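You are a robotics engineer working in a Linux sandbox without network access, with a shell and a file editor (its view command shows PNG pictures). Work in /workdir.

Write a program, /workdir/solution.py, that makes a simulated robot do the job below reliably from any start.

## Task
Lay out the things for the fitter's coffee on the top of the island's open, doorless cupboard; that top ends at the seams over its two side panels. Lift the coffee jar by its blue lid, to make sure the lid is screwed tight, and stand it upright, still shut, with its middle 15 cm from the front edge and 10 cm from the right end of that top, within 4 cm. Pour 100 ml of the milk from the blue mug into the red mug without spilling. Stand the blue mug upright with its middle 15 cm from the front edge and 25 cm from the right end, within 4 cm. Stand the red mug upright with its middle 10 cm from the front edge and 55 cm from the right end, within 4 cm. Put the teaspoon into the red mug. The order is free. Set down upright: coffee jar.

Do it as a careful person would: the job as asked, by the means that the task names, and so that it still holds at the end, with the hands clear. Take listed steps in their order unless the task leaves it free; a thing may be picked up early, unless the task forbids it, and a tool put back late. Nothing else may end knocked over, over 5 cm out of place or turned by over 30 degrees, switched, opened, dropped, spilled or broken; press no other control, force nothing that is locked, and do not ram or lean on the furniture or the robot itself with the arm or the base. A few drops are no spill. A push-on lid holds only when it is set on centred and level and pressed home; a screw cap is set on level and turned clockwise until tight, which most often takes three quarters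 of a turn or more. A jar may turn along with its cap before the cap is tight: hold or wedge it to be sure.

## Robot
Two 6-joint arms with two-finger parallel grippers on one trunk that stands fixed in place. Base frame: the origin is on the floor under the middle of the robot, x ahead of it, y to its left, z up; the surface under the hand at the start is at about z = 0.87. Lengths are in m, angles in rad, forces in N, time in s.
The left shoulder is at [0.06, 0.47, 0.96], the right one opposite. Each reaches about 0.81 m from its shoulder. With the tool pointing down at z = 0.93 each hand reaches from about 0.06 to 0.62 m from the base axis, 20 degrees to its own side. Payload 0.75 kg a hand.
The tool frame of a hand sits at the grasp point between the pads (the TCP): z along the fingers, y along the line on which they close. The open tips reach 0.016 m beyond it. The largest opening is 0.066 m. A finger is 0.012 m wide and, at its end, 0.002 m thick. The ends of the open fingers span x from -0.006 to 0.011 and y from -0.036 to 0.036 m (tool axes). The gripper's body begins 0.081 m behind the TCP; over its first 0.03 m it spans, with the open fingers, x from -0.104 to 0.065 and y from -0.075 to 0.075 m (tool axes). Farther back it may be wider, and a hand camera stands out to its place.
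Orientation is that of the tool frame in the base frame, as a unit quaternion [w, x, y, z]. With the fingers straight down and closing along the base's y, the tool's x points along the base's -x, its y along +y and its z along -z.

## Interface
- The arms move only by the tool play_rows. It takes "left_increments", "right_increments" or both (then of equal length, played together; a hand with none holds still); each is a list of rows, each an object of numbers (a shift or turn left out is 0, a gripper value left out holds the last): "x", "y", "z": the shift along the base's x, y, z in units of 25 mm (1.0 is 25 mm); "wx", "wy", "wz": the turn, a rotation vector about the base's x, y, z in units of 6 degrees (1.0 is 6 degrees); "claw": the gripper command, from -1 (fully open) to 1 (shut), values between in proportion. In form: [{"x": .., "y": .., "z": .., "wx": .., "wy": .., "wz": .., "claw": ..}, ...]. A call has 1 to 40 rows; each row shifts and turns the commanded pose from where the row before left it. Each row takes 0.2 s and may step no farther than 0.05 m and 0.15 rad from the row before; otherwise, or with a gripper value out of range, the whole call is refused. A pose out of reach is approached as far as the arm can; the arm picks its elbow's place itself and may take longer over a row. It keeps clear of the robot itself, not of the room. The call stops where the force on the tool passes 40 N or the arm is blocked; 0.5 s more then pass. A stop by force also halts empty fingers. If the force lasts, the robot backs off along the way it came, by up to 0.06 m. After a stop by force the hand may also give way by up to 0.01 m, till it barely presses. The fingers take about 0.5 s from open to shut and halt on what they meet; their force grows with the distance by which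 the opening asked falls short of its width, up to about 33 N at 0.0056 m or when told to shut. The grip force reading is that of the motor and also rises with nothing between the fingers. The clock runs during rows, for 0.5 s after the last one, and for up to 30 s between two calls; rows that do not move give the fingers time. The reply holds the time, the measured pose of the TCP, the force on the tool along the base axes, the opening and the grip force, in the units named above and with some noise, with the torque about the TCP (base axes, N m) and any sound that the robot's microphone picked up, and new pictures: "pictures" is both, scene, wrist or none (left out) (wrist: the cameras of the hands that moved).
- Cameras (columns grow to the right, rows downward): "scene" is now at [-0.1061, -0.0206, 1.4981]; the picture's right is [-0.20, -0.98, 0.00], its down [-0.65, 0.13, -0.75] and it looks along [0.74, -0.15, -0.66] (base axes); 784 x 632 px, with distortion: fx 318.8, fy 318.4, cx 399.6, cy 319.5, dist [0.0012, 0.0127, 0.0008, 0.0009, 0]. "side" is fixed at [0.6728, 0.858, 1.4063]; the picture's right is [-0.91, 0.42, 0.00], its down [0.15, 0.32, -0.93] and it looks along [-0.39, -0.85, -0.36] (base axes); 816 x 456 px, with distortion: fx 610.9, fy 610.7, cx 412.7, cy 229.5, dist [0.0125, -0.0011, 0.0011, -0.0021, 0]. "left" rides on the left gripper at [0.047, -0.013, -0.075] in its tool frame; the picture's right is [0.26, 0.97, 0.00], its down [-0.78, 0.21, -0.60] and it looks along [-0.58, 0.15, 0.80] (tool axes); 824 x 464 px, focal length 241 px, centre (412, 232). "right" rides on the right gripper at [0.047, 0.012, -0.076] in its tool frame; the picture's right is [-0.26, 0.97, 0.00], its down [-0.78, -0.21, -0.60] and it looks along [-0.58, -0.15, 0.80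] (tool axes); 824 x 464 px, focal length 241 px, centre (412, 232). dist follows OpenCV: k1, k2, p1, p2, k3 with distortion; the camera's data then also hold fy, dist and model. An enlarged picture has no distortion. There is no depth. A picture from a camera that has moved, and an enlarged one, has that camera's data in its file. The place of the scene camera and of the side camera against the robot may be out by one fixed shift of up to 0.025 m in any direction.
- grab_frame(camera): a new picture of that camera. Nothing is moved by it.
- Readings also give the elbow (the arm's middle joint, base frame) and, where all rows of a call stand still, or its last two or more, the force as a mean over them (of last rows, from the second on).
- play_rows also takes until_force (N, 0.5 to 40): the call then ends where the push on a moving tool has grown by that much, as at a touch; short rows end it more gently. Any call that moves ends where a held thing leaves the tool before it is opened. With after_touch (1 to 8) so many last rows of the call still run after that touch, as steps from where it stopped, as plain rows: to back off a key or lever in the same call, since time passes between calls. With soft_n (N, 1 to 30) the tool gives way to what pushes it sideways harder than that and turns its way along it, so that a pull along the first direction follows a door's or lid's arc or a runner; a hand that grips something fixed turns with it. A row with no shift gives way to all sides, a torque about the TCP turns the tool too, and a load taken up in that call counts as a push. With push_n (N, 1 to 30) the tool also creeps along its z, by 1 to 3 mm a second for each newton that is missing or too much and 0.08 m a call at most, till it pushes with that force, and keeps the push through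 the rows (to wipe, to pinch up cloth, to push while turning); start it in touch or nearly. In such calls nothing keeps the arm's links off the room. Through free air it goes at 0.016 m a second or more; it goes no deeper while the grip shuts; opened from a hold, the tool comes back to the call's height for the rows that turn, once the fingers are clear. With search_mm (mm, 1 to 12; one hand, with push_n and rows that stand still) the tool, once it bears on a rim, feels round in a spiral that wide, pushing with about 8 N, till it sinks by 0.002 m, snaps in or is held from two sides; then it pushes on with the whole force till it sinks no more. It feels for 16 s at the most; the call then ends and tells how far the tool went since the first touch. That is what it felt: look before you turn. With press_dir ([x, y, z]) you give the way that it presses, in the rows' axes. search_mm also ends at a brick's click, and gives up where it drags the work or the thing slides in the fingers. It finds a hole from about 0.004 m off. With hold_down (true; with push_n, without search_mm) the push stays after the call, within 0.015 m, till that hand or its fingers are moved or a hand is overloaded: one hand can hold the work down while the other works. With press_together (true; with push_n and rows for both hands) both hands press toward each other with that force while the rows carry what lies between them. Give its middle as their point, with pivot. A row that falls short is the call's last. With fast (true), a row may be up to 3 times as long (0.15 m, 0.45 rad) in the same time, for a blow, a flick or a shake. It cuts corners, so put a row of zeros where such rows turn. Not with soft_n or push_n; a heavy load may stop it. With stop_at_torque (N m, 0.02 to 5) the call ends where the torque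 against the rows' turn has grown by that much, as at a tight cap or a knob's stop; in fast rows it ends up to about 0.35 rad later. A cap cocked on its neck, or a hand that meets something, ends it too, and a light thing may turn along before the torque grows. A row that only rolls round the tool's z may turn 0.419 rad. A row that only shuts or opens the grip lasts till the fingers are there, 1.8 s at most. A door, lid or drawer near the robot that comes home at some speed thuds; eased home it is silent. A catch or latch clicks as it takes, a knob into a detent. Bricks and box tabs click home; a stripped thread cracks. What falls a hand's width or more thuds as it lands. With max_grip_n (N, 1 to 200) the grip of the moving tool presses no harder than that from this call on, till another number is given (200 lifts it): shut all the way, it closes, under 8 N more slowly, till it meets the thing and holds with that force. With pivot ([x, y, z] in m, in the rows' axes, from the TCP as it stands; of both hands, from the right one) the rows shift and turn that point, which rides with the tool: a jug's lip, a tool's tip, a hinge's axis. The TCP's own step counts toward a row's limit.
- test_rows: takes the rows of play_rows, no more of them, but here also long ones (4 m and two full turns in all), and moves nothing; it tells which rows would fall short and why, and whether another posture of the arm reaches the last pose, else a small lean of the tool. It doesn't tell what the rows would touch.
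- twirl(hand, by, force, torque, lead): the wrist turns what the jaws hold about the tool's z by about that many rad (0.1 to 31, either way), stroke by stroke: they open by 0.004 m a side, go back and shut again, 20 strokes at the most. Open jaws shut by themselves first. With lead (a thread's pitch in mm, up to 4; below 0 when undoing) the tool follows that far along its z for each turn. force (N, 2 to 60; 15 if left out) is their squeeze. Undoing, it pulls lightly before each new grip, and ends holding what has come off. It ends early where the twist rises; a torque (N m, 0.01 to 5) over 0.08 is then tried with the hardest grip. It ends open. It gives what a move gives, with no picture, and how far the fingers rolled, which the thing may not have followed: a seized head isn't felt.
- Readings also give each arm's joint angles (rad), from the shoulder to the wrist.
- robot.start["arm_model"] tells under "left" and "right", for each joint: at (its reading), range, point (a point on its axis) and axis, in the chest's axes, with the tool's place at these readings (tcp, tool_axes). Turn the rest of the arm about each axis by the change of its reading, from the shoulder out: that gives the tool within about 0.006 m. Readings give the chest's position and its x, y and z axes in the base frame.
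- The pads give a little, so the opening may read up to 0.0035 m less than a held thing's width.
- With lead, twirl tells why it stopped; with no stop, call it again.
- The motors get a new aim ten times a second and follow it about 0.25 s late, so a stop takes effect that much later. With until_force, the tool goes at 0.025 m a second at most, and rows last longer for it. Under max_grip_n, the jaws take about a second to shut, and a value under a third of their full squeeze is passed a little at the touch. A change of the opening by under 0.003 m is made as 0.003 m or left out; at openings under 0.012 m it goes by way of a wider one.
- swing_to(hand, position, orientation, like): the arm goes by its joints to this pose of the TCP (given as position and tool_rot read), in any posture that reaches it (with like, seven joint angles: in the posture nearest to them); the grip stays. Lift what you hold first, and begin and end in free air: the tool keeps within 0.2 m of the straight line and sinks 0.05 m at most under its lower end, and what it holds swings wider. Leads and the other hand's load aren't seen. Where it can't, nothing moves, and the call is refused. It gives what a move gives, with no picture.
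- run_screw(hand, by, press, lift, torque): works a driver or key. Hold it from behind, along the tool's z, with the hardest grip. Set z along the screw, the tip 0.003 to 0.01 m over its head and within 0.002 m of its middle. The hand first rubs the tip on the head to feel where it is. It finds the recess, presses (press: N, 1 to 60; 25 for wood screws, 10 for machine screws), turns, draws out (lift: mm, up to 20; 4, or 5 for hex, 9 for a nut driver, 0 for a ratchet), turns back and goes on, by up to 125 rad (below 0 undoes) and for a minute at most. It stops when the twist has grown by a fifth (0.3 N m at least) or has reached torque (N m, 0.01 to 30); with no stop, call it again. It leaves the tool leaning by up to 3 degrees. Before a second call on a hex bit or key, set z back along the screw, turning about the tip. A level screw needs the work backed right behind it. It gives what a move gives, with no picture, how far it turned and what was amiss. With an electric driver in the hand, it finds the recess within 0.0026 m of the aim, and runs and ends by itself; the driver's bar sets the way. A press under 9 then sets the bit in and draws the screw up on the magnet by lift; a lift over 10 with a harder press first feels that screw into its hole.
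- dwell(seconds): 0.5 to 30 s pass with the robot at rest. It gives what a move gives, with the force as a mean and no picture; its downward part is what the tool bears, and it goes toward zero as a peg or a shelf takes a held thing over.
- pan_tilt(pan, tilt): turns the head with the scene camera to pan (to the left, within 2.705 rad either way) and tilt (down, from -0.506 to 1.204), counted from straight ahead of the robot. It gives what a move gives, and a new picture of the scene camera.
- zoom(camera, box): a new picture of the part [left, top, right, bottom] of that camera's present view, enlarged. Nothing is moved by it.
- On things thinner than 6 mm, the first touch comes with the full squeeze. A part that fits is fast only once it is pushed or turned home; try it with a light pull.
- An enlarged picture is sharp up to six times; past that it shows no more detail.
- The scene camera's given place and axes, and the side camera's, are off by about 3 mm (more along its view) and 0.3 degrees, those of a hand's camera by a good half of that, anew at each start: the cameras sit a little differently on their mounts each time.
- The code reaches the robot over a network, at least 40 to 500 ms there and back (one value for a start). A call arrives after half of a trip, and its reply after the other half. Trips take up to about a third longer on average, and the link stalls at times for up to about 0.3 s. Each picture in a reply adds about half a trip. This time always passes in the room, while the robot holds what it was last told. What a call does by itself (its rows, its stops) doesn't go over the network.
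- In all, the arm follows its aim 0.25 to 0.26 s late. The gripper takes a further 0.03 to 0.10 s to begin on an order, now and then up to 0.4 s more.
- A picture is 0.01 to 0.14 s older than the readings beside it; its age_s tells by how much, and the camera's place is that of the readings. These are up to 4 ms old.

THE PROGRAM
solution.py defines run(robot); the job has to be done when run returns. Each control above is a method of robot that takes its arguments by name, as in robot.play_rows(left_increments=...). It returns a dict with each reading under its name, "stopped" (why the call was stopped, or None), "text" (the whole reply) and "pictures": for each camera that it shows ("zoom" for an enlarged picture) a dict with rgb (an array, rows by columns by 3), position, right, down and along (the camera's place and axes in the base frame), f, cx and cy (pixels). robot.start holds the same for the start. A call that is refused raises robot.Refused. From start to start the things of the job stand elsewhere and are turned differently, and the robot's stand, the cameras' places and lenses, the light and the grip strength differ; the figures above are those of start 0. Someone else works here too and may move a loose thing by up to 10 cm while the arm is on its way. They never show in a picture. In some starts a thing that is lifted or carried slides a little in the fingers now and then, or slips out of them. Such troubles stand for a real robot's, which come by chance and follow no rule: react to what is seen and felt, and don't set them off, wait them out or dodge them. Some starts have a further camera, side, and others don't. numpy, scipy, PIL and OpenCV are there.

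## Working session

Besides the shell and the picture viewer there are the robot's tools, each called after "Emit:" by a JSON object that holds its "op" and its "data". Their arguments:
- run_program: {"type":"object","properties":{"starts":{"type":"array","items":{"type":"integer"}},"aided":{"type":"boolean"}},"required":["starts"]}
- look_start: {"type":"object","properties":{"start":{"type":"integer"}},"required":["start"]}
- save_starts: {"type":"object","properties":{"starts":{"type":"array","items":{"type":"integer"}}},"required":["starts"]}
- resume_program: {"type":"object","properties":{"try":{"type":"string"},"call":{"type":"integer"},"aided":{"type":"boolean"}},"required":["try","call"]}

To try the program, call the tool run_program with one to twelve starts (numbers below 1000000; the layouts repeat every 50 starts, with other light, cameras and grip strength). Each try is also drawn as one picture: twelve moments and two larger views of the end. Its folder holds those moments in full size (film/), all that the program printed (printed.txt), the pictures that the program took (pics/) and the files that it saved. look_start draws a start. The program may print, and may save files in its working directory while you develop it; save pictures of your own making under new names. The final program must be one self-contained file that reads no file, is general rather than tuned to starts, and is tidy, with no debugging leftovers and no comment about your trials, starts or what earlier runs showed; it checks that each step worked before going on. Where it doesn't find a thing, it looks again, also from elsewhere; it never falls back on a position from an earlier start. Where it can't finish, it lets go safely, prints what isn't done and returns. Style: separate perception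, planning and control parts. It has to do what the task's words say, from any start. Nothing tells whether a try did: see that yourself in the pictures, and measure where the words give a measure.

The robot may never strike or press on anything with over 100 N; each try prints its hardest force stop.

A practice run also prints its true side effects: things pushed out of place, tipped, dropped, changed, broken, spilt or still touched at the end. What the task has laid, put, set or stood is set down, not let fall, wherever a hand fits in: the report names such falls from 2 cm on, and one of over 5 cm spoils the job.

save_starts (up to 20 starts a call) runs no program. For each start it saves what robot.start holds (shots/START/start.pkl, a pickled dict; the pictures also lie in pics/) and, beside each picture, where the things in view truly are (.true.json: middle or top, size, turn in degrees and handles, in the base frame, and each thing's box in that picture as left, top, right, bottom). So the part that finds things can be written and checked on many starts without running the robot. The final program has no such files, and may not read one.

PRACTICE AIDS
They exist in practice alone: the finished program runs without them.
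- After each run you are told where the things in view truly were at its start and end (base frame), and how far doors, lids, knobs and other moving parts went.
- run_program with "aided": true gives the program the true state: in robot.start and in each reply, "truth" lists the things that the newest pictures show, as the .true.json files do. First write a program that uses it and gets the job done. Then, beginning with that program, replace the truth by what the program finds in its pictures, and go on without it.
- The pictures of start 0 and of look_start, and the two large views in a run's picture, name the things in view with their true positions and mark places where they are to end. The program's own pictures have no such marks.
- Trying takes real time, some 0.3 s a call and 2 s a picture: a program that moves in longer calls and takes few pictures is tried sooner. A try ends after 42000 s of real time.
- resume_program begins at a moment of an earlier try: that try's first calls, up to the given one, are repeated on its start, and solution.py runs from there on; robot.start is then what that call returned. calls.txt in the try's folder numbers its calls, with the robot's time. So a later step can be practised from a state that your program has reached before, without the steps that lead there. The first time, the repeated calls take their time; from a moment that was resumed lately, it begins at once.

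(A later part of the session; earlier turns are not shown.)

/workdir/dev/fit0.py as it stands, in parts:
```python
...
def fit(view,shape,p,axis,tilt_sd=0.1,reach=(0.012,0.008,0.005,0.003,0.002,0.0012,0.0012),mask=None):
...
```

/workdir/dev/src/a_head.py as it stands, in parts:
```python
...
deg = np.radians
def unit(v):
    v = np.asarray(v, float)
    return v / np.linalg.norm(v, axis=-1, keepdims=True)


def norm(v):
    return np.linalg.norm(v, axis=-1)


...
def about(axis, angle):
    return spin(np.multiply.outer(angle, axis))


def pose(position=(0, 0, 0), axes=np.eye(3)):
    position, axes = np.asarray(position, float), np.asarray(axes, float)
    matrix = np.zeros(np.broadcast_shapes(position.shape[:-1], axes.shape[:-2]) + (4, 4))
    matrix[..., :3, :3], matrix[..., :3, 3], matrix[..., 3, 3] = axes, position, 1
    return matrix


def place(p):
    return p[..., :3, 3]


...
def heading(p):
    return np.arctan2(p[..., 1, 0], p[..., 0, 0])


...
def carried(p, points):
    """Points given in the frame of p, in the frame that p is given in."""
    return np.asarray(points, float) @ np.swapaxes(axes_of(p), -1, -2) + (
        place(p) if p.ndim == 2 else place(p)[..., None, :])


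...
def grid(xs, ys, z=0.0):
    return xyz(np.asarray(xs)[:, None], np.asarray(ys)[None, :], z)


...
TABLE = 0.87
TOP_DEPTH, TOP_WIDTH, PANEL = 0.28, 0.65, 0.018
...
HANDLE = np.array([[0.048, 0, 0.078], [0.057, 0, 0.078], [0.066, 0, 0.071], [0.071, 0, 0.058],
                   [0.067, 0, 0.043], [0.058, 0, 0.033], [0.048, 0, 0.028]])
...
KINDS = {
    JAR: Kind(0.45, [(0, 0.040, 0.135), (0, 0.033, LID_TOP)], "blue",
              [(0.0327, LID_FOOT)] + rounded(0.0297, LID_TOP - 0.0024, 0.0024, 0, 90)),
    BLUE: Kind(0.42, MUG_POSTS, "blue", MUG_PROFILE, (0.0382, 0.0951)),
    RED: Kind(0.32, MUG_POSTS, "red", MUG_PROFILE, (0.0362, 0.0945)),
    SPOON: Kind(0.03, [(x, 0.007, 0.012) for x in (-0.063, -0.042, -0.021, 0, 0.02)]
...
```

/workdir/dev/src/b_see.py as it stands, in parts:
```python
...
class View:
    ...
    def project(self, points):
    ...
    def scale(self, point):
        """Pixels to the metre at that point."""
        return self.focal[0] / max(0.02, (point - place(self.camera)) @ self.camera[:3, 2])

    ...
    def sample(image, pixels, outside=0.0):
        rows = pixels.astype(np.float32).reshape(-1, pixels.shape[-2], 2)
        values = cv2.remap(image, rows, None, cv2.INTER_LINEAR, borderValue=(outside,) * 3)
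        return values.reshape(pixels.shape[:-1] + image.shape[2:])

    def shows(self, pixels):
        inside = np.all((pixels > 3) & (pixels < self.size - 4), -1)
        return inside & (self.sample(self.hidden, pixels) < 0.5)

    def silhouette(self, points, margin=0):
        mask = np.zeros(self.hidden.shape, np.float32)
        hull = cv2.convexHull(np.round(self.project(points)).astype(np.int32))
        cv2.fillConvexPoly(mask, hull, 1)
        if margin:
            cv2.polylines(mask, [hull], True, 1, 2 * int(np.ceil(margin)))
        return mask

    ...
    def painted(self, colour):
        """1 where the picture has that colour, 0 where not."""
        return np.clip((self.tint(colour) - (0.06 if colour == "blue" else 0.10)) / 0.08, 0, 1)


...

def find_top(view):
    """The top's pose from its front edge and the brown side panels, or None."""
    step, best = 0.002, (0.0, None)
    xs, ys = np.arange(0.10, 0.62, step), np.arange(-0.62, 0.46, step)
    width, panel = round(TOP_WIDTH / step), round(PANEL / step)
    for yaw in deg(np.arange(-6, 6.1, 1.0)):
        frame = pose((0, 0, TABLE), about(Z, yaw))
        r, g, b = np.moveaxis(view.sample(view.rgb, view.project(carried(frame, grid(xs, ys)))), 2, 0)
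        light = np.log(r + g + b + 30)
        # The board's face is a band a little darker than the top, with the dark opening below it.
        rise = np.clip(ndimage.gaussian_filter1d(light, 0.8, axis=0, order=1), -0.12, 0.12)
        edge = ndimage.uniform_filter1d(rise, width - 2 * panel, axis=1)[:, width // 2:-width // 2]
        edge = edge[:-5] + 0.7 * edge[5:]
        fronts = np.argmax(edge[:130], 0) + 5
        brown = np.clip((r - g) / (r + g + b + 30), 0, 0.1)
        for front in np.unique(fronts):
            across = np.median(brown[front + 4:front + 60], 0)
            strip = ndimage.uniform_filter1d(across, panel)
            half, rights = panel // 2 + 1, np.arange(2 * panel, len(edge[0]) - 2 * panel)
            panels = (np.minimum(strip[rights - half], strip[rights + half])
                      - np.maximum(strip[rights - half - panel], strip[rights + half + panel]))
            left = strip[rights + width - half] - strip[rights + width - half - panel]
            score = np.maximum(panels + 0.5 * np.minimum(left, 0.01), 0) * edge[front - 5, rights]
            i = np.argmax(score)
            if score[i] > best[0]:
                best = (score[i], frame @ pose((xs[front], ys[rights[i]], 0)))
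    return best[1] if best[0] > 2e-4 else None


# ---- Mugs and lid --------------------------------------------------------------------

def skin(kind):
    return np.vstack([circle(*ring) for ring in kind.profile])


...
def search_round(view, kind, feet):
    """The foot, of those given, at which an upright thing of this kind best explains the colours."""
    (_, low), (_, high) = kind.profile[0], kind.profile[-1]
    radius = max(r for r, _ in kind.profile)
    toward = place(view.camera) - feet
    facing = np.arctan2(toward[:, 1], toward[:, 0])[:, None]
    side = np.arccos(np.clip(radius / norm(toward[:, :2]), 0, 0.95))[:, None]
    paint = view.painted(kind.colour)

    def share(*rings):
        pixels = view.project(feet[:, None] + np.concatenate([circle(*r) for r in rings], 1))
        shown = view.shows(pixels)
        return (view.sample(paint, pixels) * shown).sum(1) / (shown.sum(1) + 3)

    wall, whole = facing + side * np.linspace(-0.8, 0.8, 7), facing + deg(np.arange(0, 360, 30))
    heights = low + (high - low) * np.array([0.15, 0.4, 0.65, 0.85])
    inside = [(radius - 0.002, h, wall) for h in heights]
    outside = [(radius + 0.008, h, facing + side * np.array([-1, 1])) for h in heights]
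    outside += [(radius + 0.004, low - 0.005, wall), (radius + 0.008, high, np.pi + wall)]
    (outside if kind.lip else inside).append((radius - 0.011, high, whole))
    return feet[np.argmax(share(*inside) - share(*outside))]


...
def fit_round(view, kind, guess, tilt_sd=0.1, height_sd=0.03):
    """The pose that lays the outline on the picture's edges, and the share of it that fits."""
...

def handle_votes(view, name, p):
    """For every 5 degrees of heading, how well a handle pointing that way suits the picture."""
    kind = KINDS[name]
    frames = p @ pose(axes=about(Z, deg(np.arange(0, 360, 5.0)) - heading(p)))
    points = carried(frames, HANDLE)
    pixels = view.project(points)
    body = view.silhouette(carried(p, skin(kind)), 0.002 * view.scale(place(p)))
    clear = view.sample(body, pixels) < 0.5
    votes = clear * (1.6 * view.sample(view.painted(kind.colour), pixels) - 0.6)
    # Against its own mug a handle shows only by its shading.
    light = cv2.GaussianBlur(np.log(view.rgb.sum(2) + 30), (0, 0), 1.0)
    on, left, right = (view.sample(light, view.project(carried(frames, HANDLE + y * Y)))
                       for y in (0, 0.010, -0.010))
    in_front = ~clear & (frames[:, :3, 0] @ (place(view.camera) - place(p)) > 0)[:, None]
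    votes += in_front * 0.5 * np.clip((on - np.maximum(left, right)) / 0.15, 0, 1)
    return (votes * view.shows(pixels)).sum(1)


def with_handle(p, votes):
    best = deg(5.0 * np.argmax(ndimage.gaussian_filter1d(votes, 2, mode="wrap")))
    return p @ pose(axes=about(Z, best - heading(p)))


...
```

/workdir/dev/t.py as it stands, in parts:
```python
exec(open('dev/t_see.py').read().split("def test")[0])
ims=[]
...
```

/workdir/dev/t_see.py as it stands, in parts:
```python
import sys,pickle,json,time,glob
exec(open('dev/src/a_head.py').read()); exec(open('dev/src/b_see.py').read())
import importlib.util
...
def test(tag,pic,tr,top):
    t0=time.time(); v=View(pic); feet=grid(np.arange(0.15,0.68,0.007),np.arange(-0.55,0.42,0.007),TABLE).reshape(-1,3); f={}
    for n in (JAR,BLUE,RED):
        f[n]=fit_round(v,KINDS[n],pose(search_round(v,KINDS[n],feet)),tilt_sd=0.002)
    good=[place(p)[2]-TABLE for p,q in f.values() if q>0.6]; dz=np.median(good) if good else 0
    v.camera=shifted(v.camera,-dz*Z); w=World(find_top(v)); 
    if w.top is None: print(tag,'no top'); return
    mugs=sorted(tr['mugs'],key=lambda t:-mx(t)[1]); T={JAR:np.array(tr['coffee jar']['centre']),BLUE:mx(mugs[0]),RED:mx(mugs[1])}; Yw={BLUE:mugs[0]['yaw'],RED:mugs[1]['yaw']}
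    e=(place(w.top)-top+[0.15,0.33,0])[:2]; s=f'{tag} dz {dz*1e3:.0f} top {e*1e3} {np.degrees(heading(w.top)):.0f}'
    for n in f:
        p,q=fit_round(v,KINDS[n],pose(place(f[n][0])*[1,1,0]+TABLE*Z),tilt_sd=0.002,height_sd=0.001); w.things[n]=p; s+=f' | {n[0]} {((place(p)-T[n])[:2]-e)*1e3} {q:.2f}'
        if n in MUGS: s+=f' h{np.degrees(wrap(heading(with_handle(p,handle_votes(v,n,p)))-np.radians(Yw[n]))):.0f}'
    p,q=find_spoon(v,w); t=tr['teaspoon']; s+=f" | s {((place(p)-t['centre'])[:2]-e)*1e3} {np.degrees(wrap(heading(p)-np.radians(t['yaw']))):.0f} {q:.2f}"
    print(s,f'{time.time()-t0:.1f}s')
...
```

View /workdir/v.png

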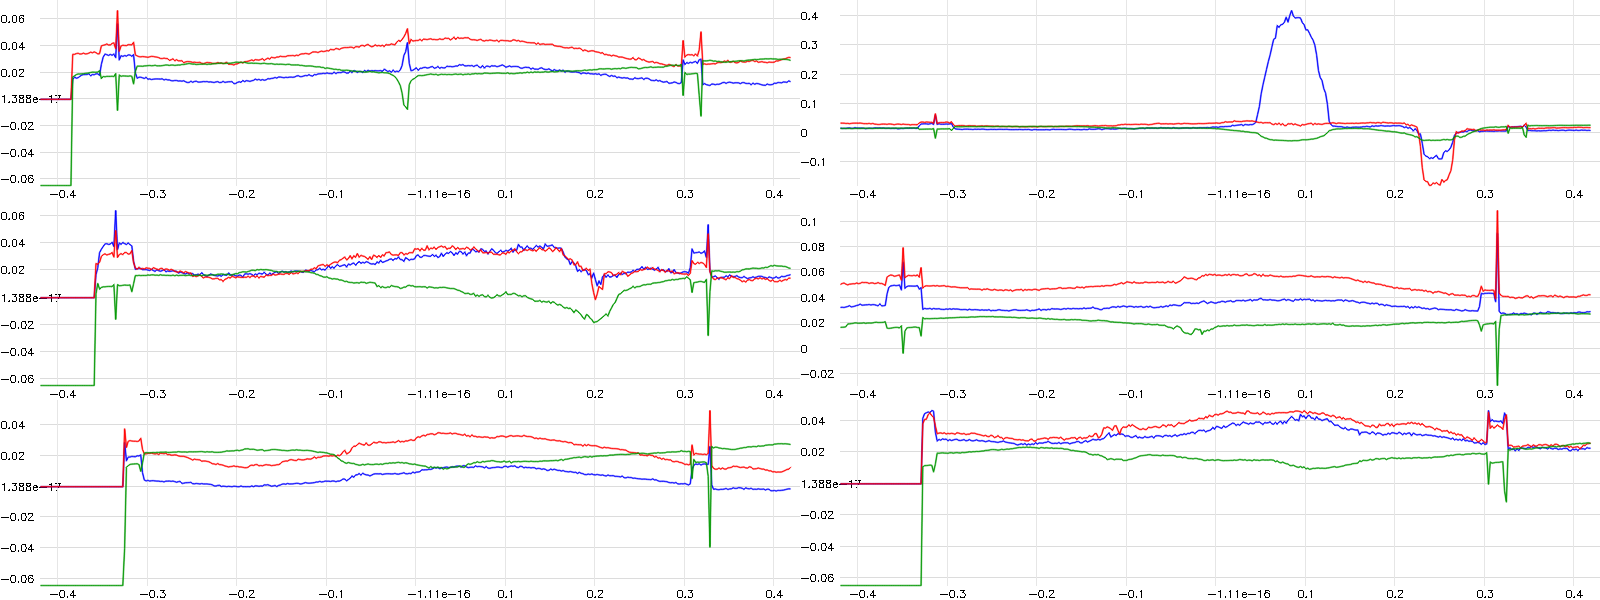

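```bash
cd /workdir; python3 - <<'E'
import re
s=open('dev/src/b_see.py').read()
a=s.index('def find_top(view):'); b=s.index('# ---- Mugs and lid')
s=s[:a]+'''def find_top(view):
    """The top's pose from its front edge and the brown edges of its side panels, or None."""
    step = 0.002
    xs, ys = np.arange(0.10, 0.56, step), np.arange(-0.62, 0.46, step)
    width, panel = round(TOP_WIDTH / step), round(PANEL / step)

    def front_edge(yaw):
        """The board's face is a band a little darker than the top, with the dark opening below it."""
        frame = pose(TABLE * Z, about(Z, yaw))
        flat = view.sample(view.rgb, view.project(carried(frame, grid(xs, ys))))
        rise = ndimage.gaussian_filter1d(np.log(flat.sum(2) + 30), 0.8, axis=0, order=1)
        rise = ndimage.uniform_filter1d(np.clip(rise, -0.3, 0.3), width, axis=1)
        edge = (rise[:-5] + 0.7 * rise[5:])[:-70].max(1)
        return edge.max(), np.argmax(edge) + 5, frame, flat

    plainness, front, frame, flat = max(map(front_edge, deg(np.arange(-6, 6.1, 0.5))), key=lambda e: e[0])
    band = flat[front + 4:front + 60]
    brown = np.median((band[..., 0] - band[..., 1]) / (band.sum(2) + 30), 0)
    strip = ndimage.uniform_filter1d(brown, panel)
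    half, rights = panel // 2 + 1, np.arange(2 * panel, len(ys) - width - 2 * panel)
    right = (np.minimum(strip[rights - half], strip[rights + half])
             - np.maximum(strip[rights - half - panel], strip[rights + half + panel]))
    left = strip[rights + width - half] - strip[rights + width - half - panel]
    score = np.minimum(right, 0.025) + 0.5 * np.clip(left, 0, 0.015)
    if plainness < 0.06 or score.max() < 0.01:
        return None
    return frame @ pose((xs[front], ys[rights[np.argmax(score)]], 0))


'''+s[b:]
s=s.replace('''    """The foot, of those given, at which an upright thing of this kind best explains the colours."""''','''    """The few feet, of those given, at which an upright thing of this kind best explains the colours."""''')
s=s.replace('''    return feet[np.argmax(share(*inside) - share(*outside))]
''','''    score, found = share(*inside) - share(*outside), []
    while len(found) < 4 and score.max() > 0.2:
        found.append(feet[np.argmax(score)])
        score[norm(feet - found[-1]) < 0.03] = 0
    return found


def find_round(view, kind, feet, tilt_sd, height_sd):
    """The best fitting pose of a thing that stands near one of these feet, and how well it fits."""
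    best = (None, 0.0)
    for foot in search_round(view, kind, feet):
        best = max(best, fit_round(view, kind, pose(foot), tilt_sd, height_sd), key=lambda fit: fit[1])
        if best[1] > 0.6:
            break
    return best
''')
a=s.index('def handle_votes'); b=s.index('def with_handle')
s=s[:a]+'''def handle_votes(view, name, p):
    """For every 5 degrees of heading, how well a handle pointing that way suits the picture."""
    kind = KINDS[name]
    frames = p @ pose(axes=about(Z, deg(np.arange(0, 360, 5.0)) - heading(p)))
    loop = np.vstack([HANDLE, HANDLE + 0.004 * unit(HANDLE - (0.045, 0, 0.055))])
    pixels = view.project(carried(frames, loop))
    body = view.silhouette(carried(p, skin(kind)), 0.001 * view.scale(place(p)))
    clear = view.sample(body, pixels) < 0.5
    votes = clear * (1.5 * view.sample(view.painted(kind.colour), pixels) - 0.5)
    # Against its own mug a handle shows only by its shading.
    light = cv2.GaussianBlur(np.log(view.rgb.sum(2) + 30), (0, 0), 1.0)
    on, left, right = (view.sample(light, view.project(carried(frames, loop + y * Y)))
                       for y in (0, 0.010, -0.010))
    in_front = ~clear & (frames[:, :3, 0] @ (place(view.camera) - place(p)) > 0)[:, None]
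    votes += in_front * (0.6 * np.clip((on - np.maximum(left, right)) / 0.15, 0, 1) - 0.15)
    return (votes * view.shows(pixels)).sum(1)


'''+s[b:]
s=s.replace('gaussian_filter1d(votes, 2, mode="wrap")','gaussian_filter1d(votes, 1, mode="wrap")')
open('dev/src/b_see.py','w').write(s)
t=open('dev/t_see.py').read()
t=t.replace("fit_round(v,KINDS[n],pose(search_round(v,KINDS[n],feet)),tilt_sd=0.002)","find_round(v,KINDS[n],feet,0.002,0.03)")
t=t.replace("    for n in f:\n","    for n in f:\n        if f[n][0] is None: s+=' | none'; continue\n")
open('dev/t_see.py','w').write(t)
E
python3 dev/t_see.py
```

```text
o0 dz 3 top [22. -3.] 0 | c [-12.4  -4.6] 0.96 | b [-10.6  -4.5] 0.82 h0 | r [-11.3  -4.5] 0.67 h1 | s [-12.5  -5.9] 2 0.44 1.7s
o1 dz -2 top [28. -5.] 0 | c [-10.9  -4.4] 0.96 | b [-10.6  -2.7] 0.77 h-1 | r [-11.1  -4.3] 0.81 h-1 | s [-11.4  -3.5] 0 0.77 1.4s
o5 dz 4 top [12. 19.] 0 | c [-8.6 -4.1] 0.96 | b [-10.9  -0.4] 0.67 h3 | r [-9.5 -3.2] 0.69 h2 | s [-9.7 -6.8] 1 0.66 1.9s
o6 dz 10 top [-2.1  6.7] 0 | c [-14.8  -9.2] 0.96 | b [-15.1  -9.5] 0.80 h1 | r [-16.3  -9. ] 0.79 h0 | s [-17.   -8.8] -0 0.80 1.4s
o7 dz 10 top [ -2. -13.] 0 | c [-9.3 -2.6] 0.89 | b [-11.4  -0.8] 0.77 h4 | r [-11.8  -1.9] 0.68 h1 | s [-11.7  -1.9] -3 0.44 1.4s
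o9 dz 1 top [33.9 13. ] 0 | c [-12.5 -10.4] 0.93 | b [-18.4 -10.5] 0.79 h1 | r [-14.9 -10. ] 0.64 h0 | s [-15.8 -12.8] 2 0.61 1.3s
o10 no top
s0 dz 0 top [22. -3.] 0 | c [-10.1  -4.5] 0.93 | b [-8.3 -4. ] 0.76 h10 | r [-8.7 -4.1] 0.57 h1 | s [-12.5  -5.4] -0 0.37 2.5s
s1 dz -2 top [28. -5.] 0 | c [-10.5  -4.4] 0.97 | b [-9.9 -2.7] 0.69 h-1 | r [-10.7  -4.6] 0.66 h-1 | s [-9.9 -3.5] 1 0.76 3.2s
s2 dz 1 top [34. -3.] 0 | c [-7.3 -5.7] 0.78 | b [-11.2  -1. ] 0.53 h0 | r [-10.1  -3. ] 0.48 h-1 | s [-11.1  -2.6] 1 0.78 3.3s
s3 dz 8 top [27.1  3.8] 0 | c [-10.   -1.3] 0.85 | b [-14.9   0.8] 0.57 h0 | r [-10.7  -0.1] 0.70 h-1 | s [-12.2  -3.2] -0 0.54 3.2s
s4 dz 6 top [ 27.2 -12.6] 0 | c [-10.8  -2.2] 0.99 | b [-13.  -1.] 0.70 h6 | r [-13.9  -0.7] 0.62 h-1 | s [-14.2  -1.5] -1 0.61 2.4s
s5 dz -2 top [16. 15.] 0 | c [-7.7 -1.5] 0.94 | b [-11.7   5.4] 0.62 h-2 | r [-10.7   1.2] 0.65 h2 | s [-9.1 -4.8] 1 0.66 2.3s
s6 dz 9 top [-4. -1.] 0 | c [-13.1  -2. ] 0.99 | b [-13.2  -2.6] 0.58 h1 | r [-13.2  -1.6] 0.75 h0 | s [-13.4  -2.2] 0 0.74 3.2s
s7 dz 6 top [  1.7 -16.4] 0 | c [-7.2 -0.8] 1.00 | b [-11.4   3.1] 0.75 h-96 | r [-8.4  1.1] 0.48 h1 | s [-11.6   0.7] -2 0.34 3.0s
s8 dz 3 top [ 15.2 -14.7] 0 | c [-12.4  -2. ] 0.96 | b [-12.6  -0.6] 0.65 h-1 | r [-11.3  -2.3] 0.69 h-2 | s [-13.   -2.6] -1 0.54 3.0s
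s9 dz -2 top [34.  3.] 0 | c [-13.5  -1. ] 0.96 | b [-19.3  -0.8] 0.78 h1 | r [-15.4  -0.2] 0.55 h0 | s [-16.2  -3.3] 1 0.56 3.2s
s10 dz 5 top [30. -1.] 0 | c [-12.3  -3.2] 0.93 | b [-11.2  -4. ] 0.64 h0 | r [-13.7  -5.4] 0.63 h156 | s [-12.3  -0.8] -4 0.42 3.6s
s11 dz 4 top [ 6. 19.] 0 | c [-11.   -4.2] 0.74 | b [-12.6  -1.5] 0.75 h4 | r [-11.7  -2.9] 0.59 h-1 | s [-12.4  -7.1] 2 0.62 3.0s
s12 dz 10 top [14. 21.] 0 | c [-10.1  -3.9] 0.96 | b [-11.3   0.3] 0.68 h2 | r [-10.4  -1.1] 0.58 h2 | s [-13.2  -1.7] -2 0.38 2.4s
s13 dz 4 top [-2.  1.] 0 | c [-7.9 -4.4] 1.00 | b [-11.7  -0.1] 0.58 h0 | r [-10.4  -1.4] 0.47 h-1 | s [-11.6  -4.1] -0 0.57 2.9s
s14 dz 1 top [-2. -3.] 0 | c [-6.4 -1.6] 0.83 | b [-10.3   3.9] 0.68 h-3 | r [-5.3  2.6] 0.63 h-4 | s [-11.6  -3.4] 1 0.61 2.6s
s15 dz 11 top [10. -5.] 0 | c [-14.5  -5.9] 0.91 | b [-12.1  -8. ] 0.65 h-2 | r [-14.4  -4.7] 0.63 h-146 | s [-13.   -7.7] 2 0.47 2.7s
s16 dz 11 top [  6.1 -14.8] 0 | c [-12.9  -3.7] 0.76 | b [-13.3  -4.6] 0.62 h0 | r [-13.6  -4.5] 0.64 h0 | s [-12.1  -4.9] -2 0.60 2.7s
s17 dz 5 top [ 8. 17.] 0 | c [-8.9 -4.5] 0.88 | b [-8.1 -4. ] 0.75 h10 | r [-7.9 -4.5] 0.76 h11 | s [-11.6  -2.5] -4 0.52 2.3s
s18 dz 4 top [10. 19.] 0 | c [-6.5 -1.6] 0.99 | b [-8.3  0.5] 0.64 h2 | r [-7.  -1.1] 0.65 h16 | s [-9.3 -4.7] 3 0.50 2.3s
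s19 dz 8 top [28.1 -8.6] 0 | c [-9.4 -2.5] 0.97 | b [-14.1  -1.2] 0.59 h15 | r [-11.5  -1.1] 0.66 h3 | s [-14.   -1.8] 1 0.67 2.4s
```

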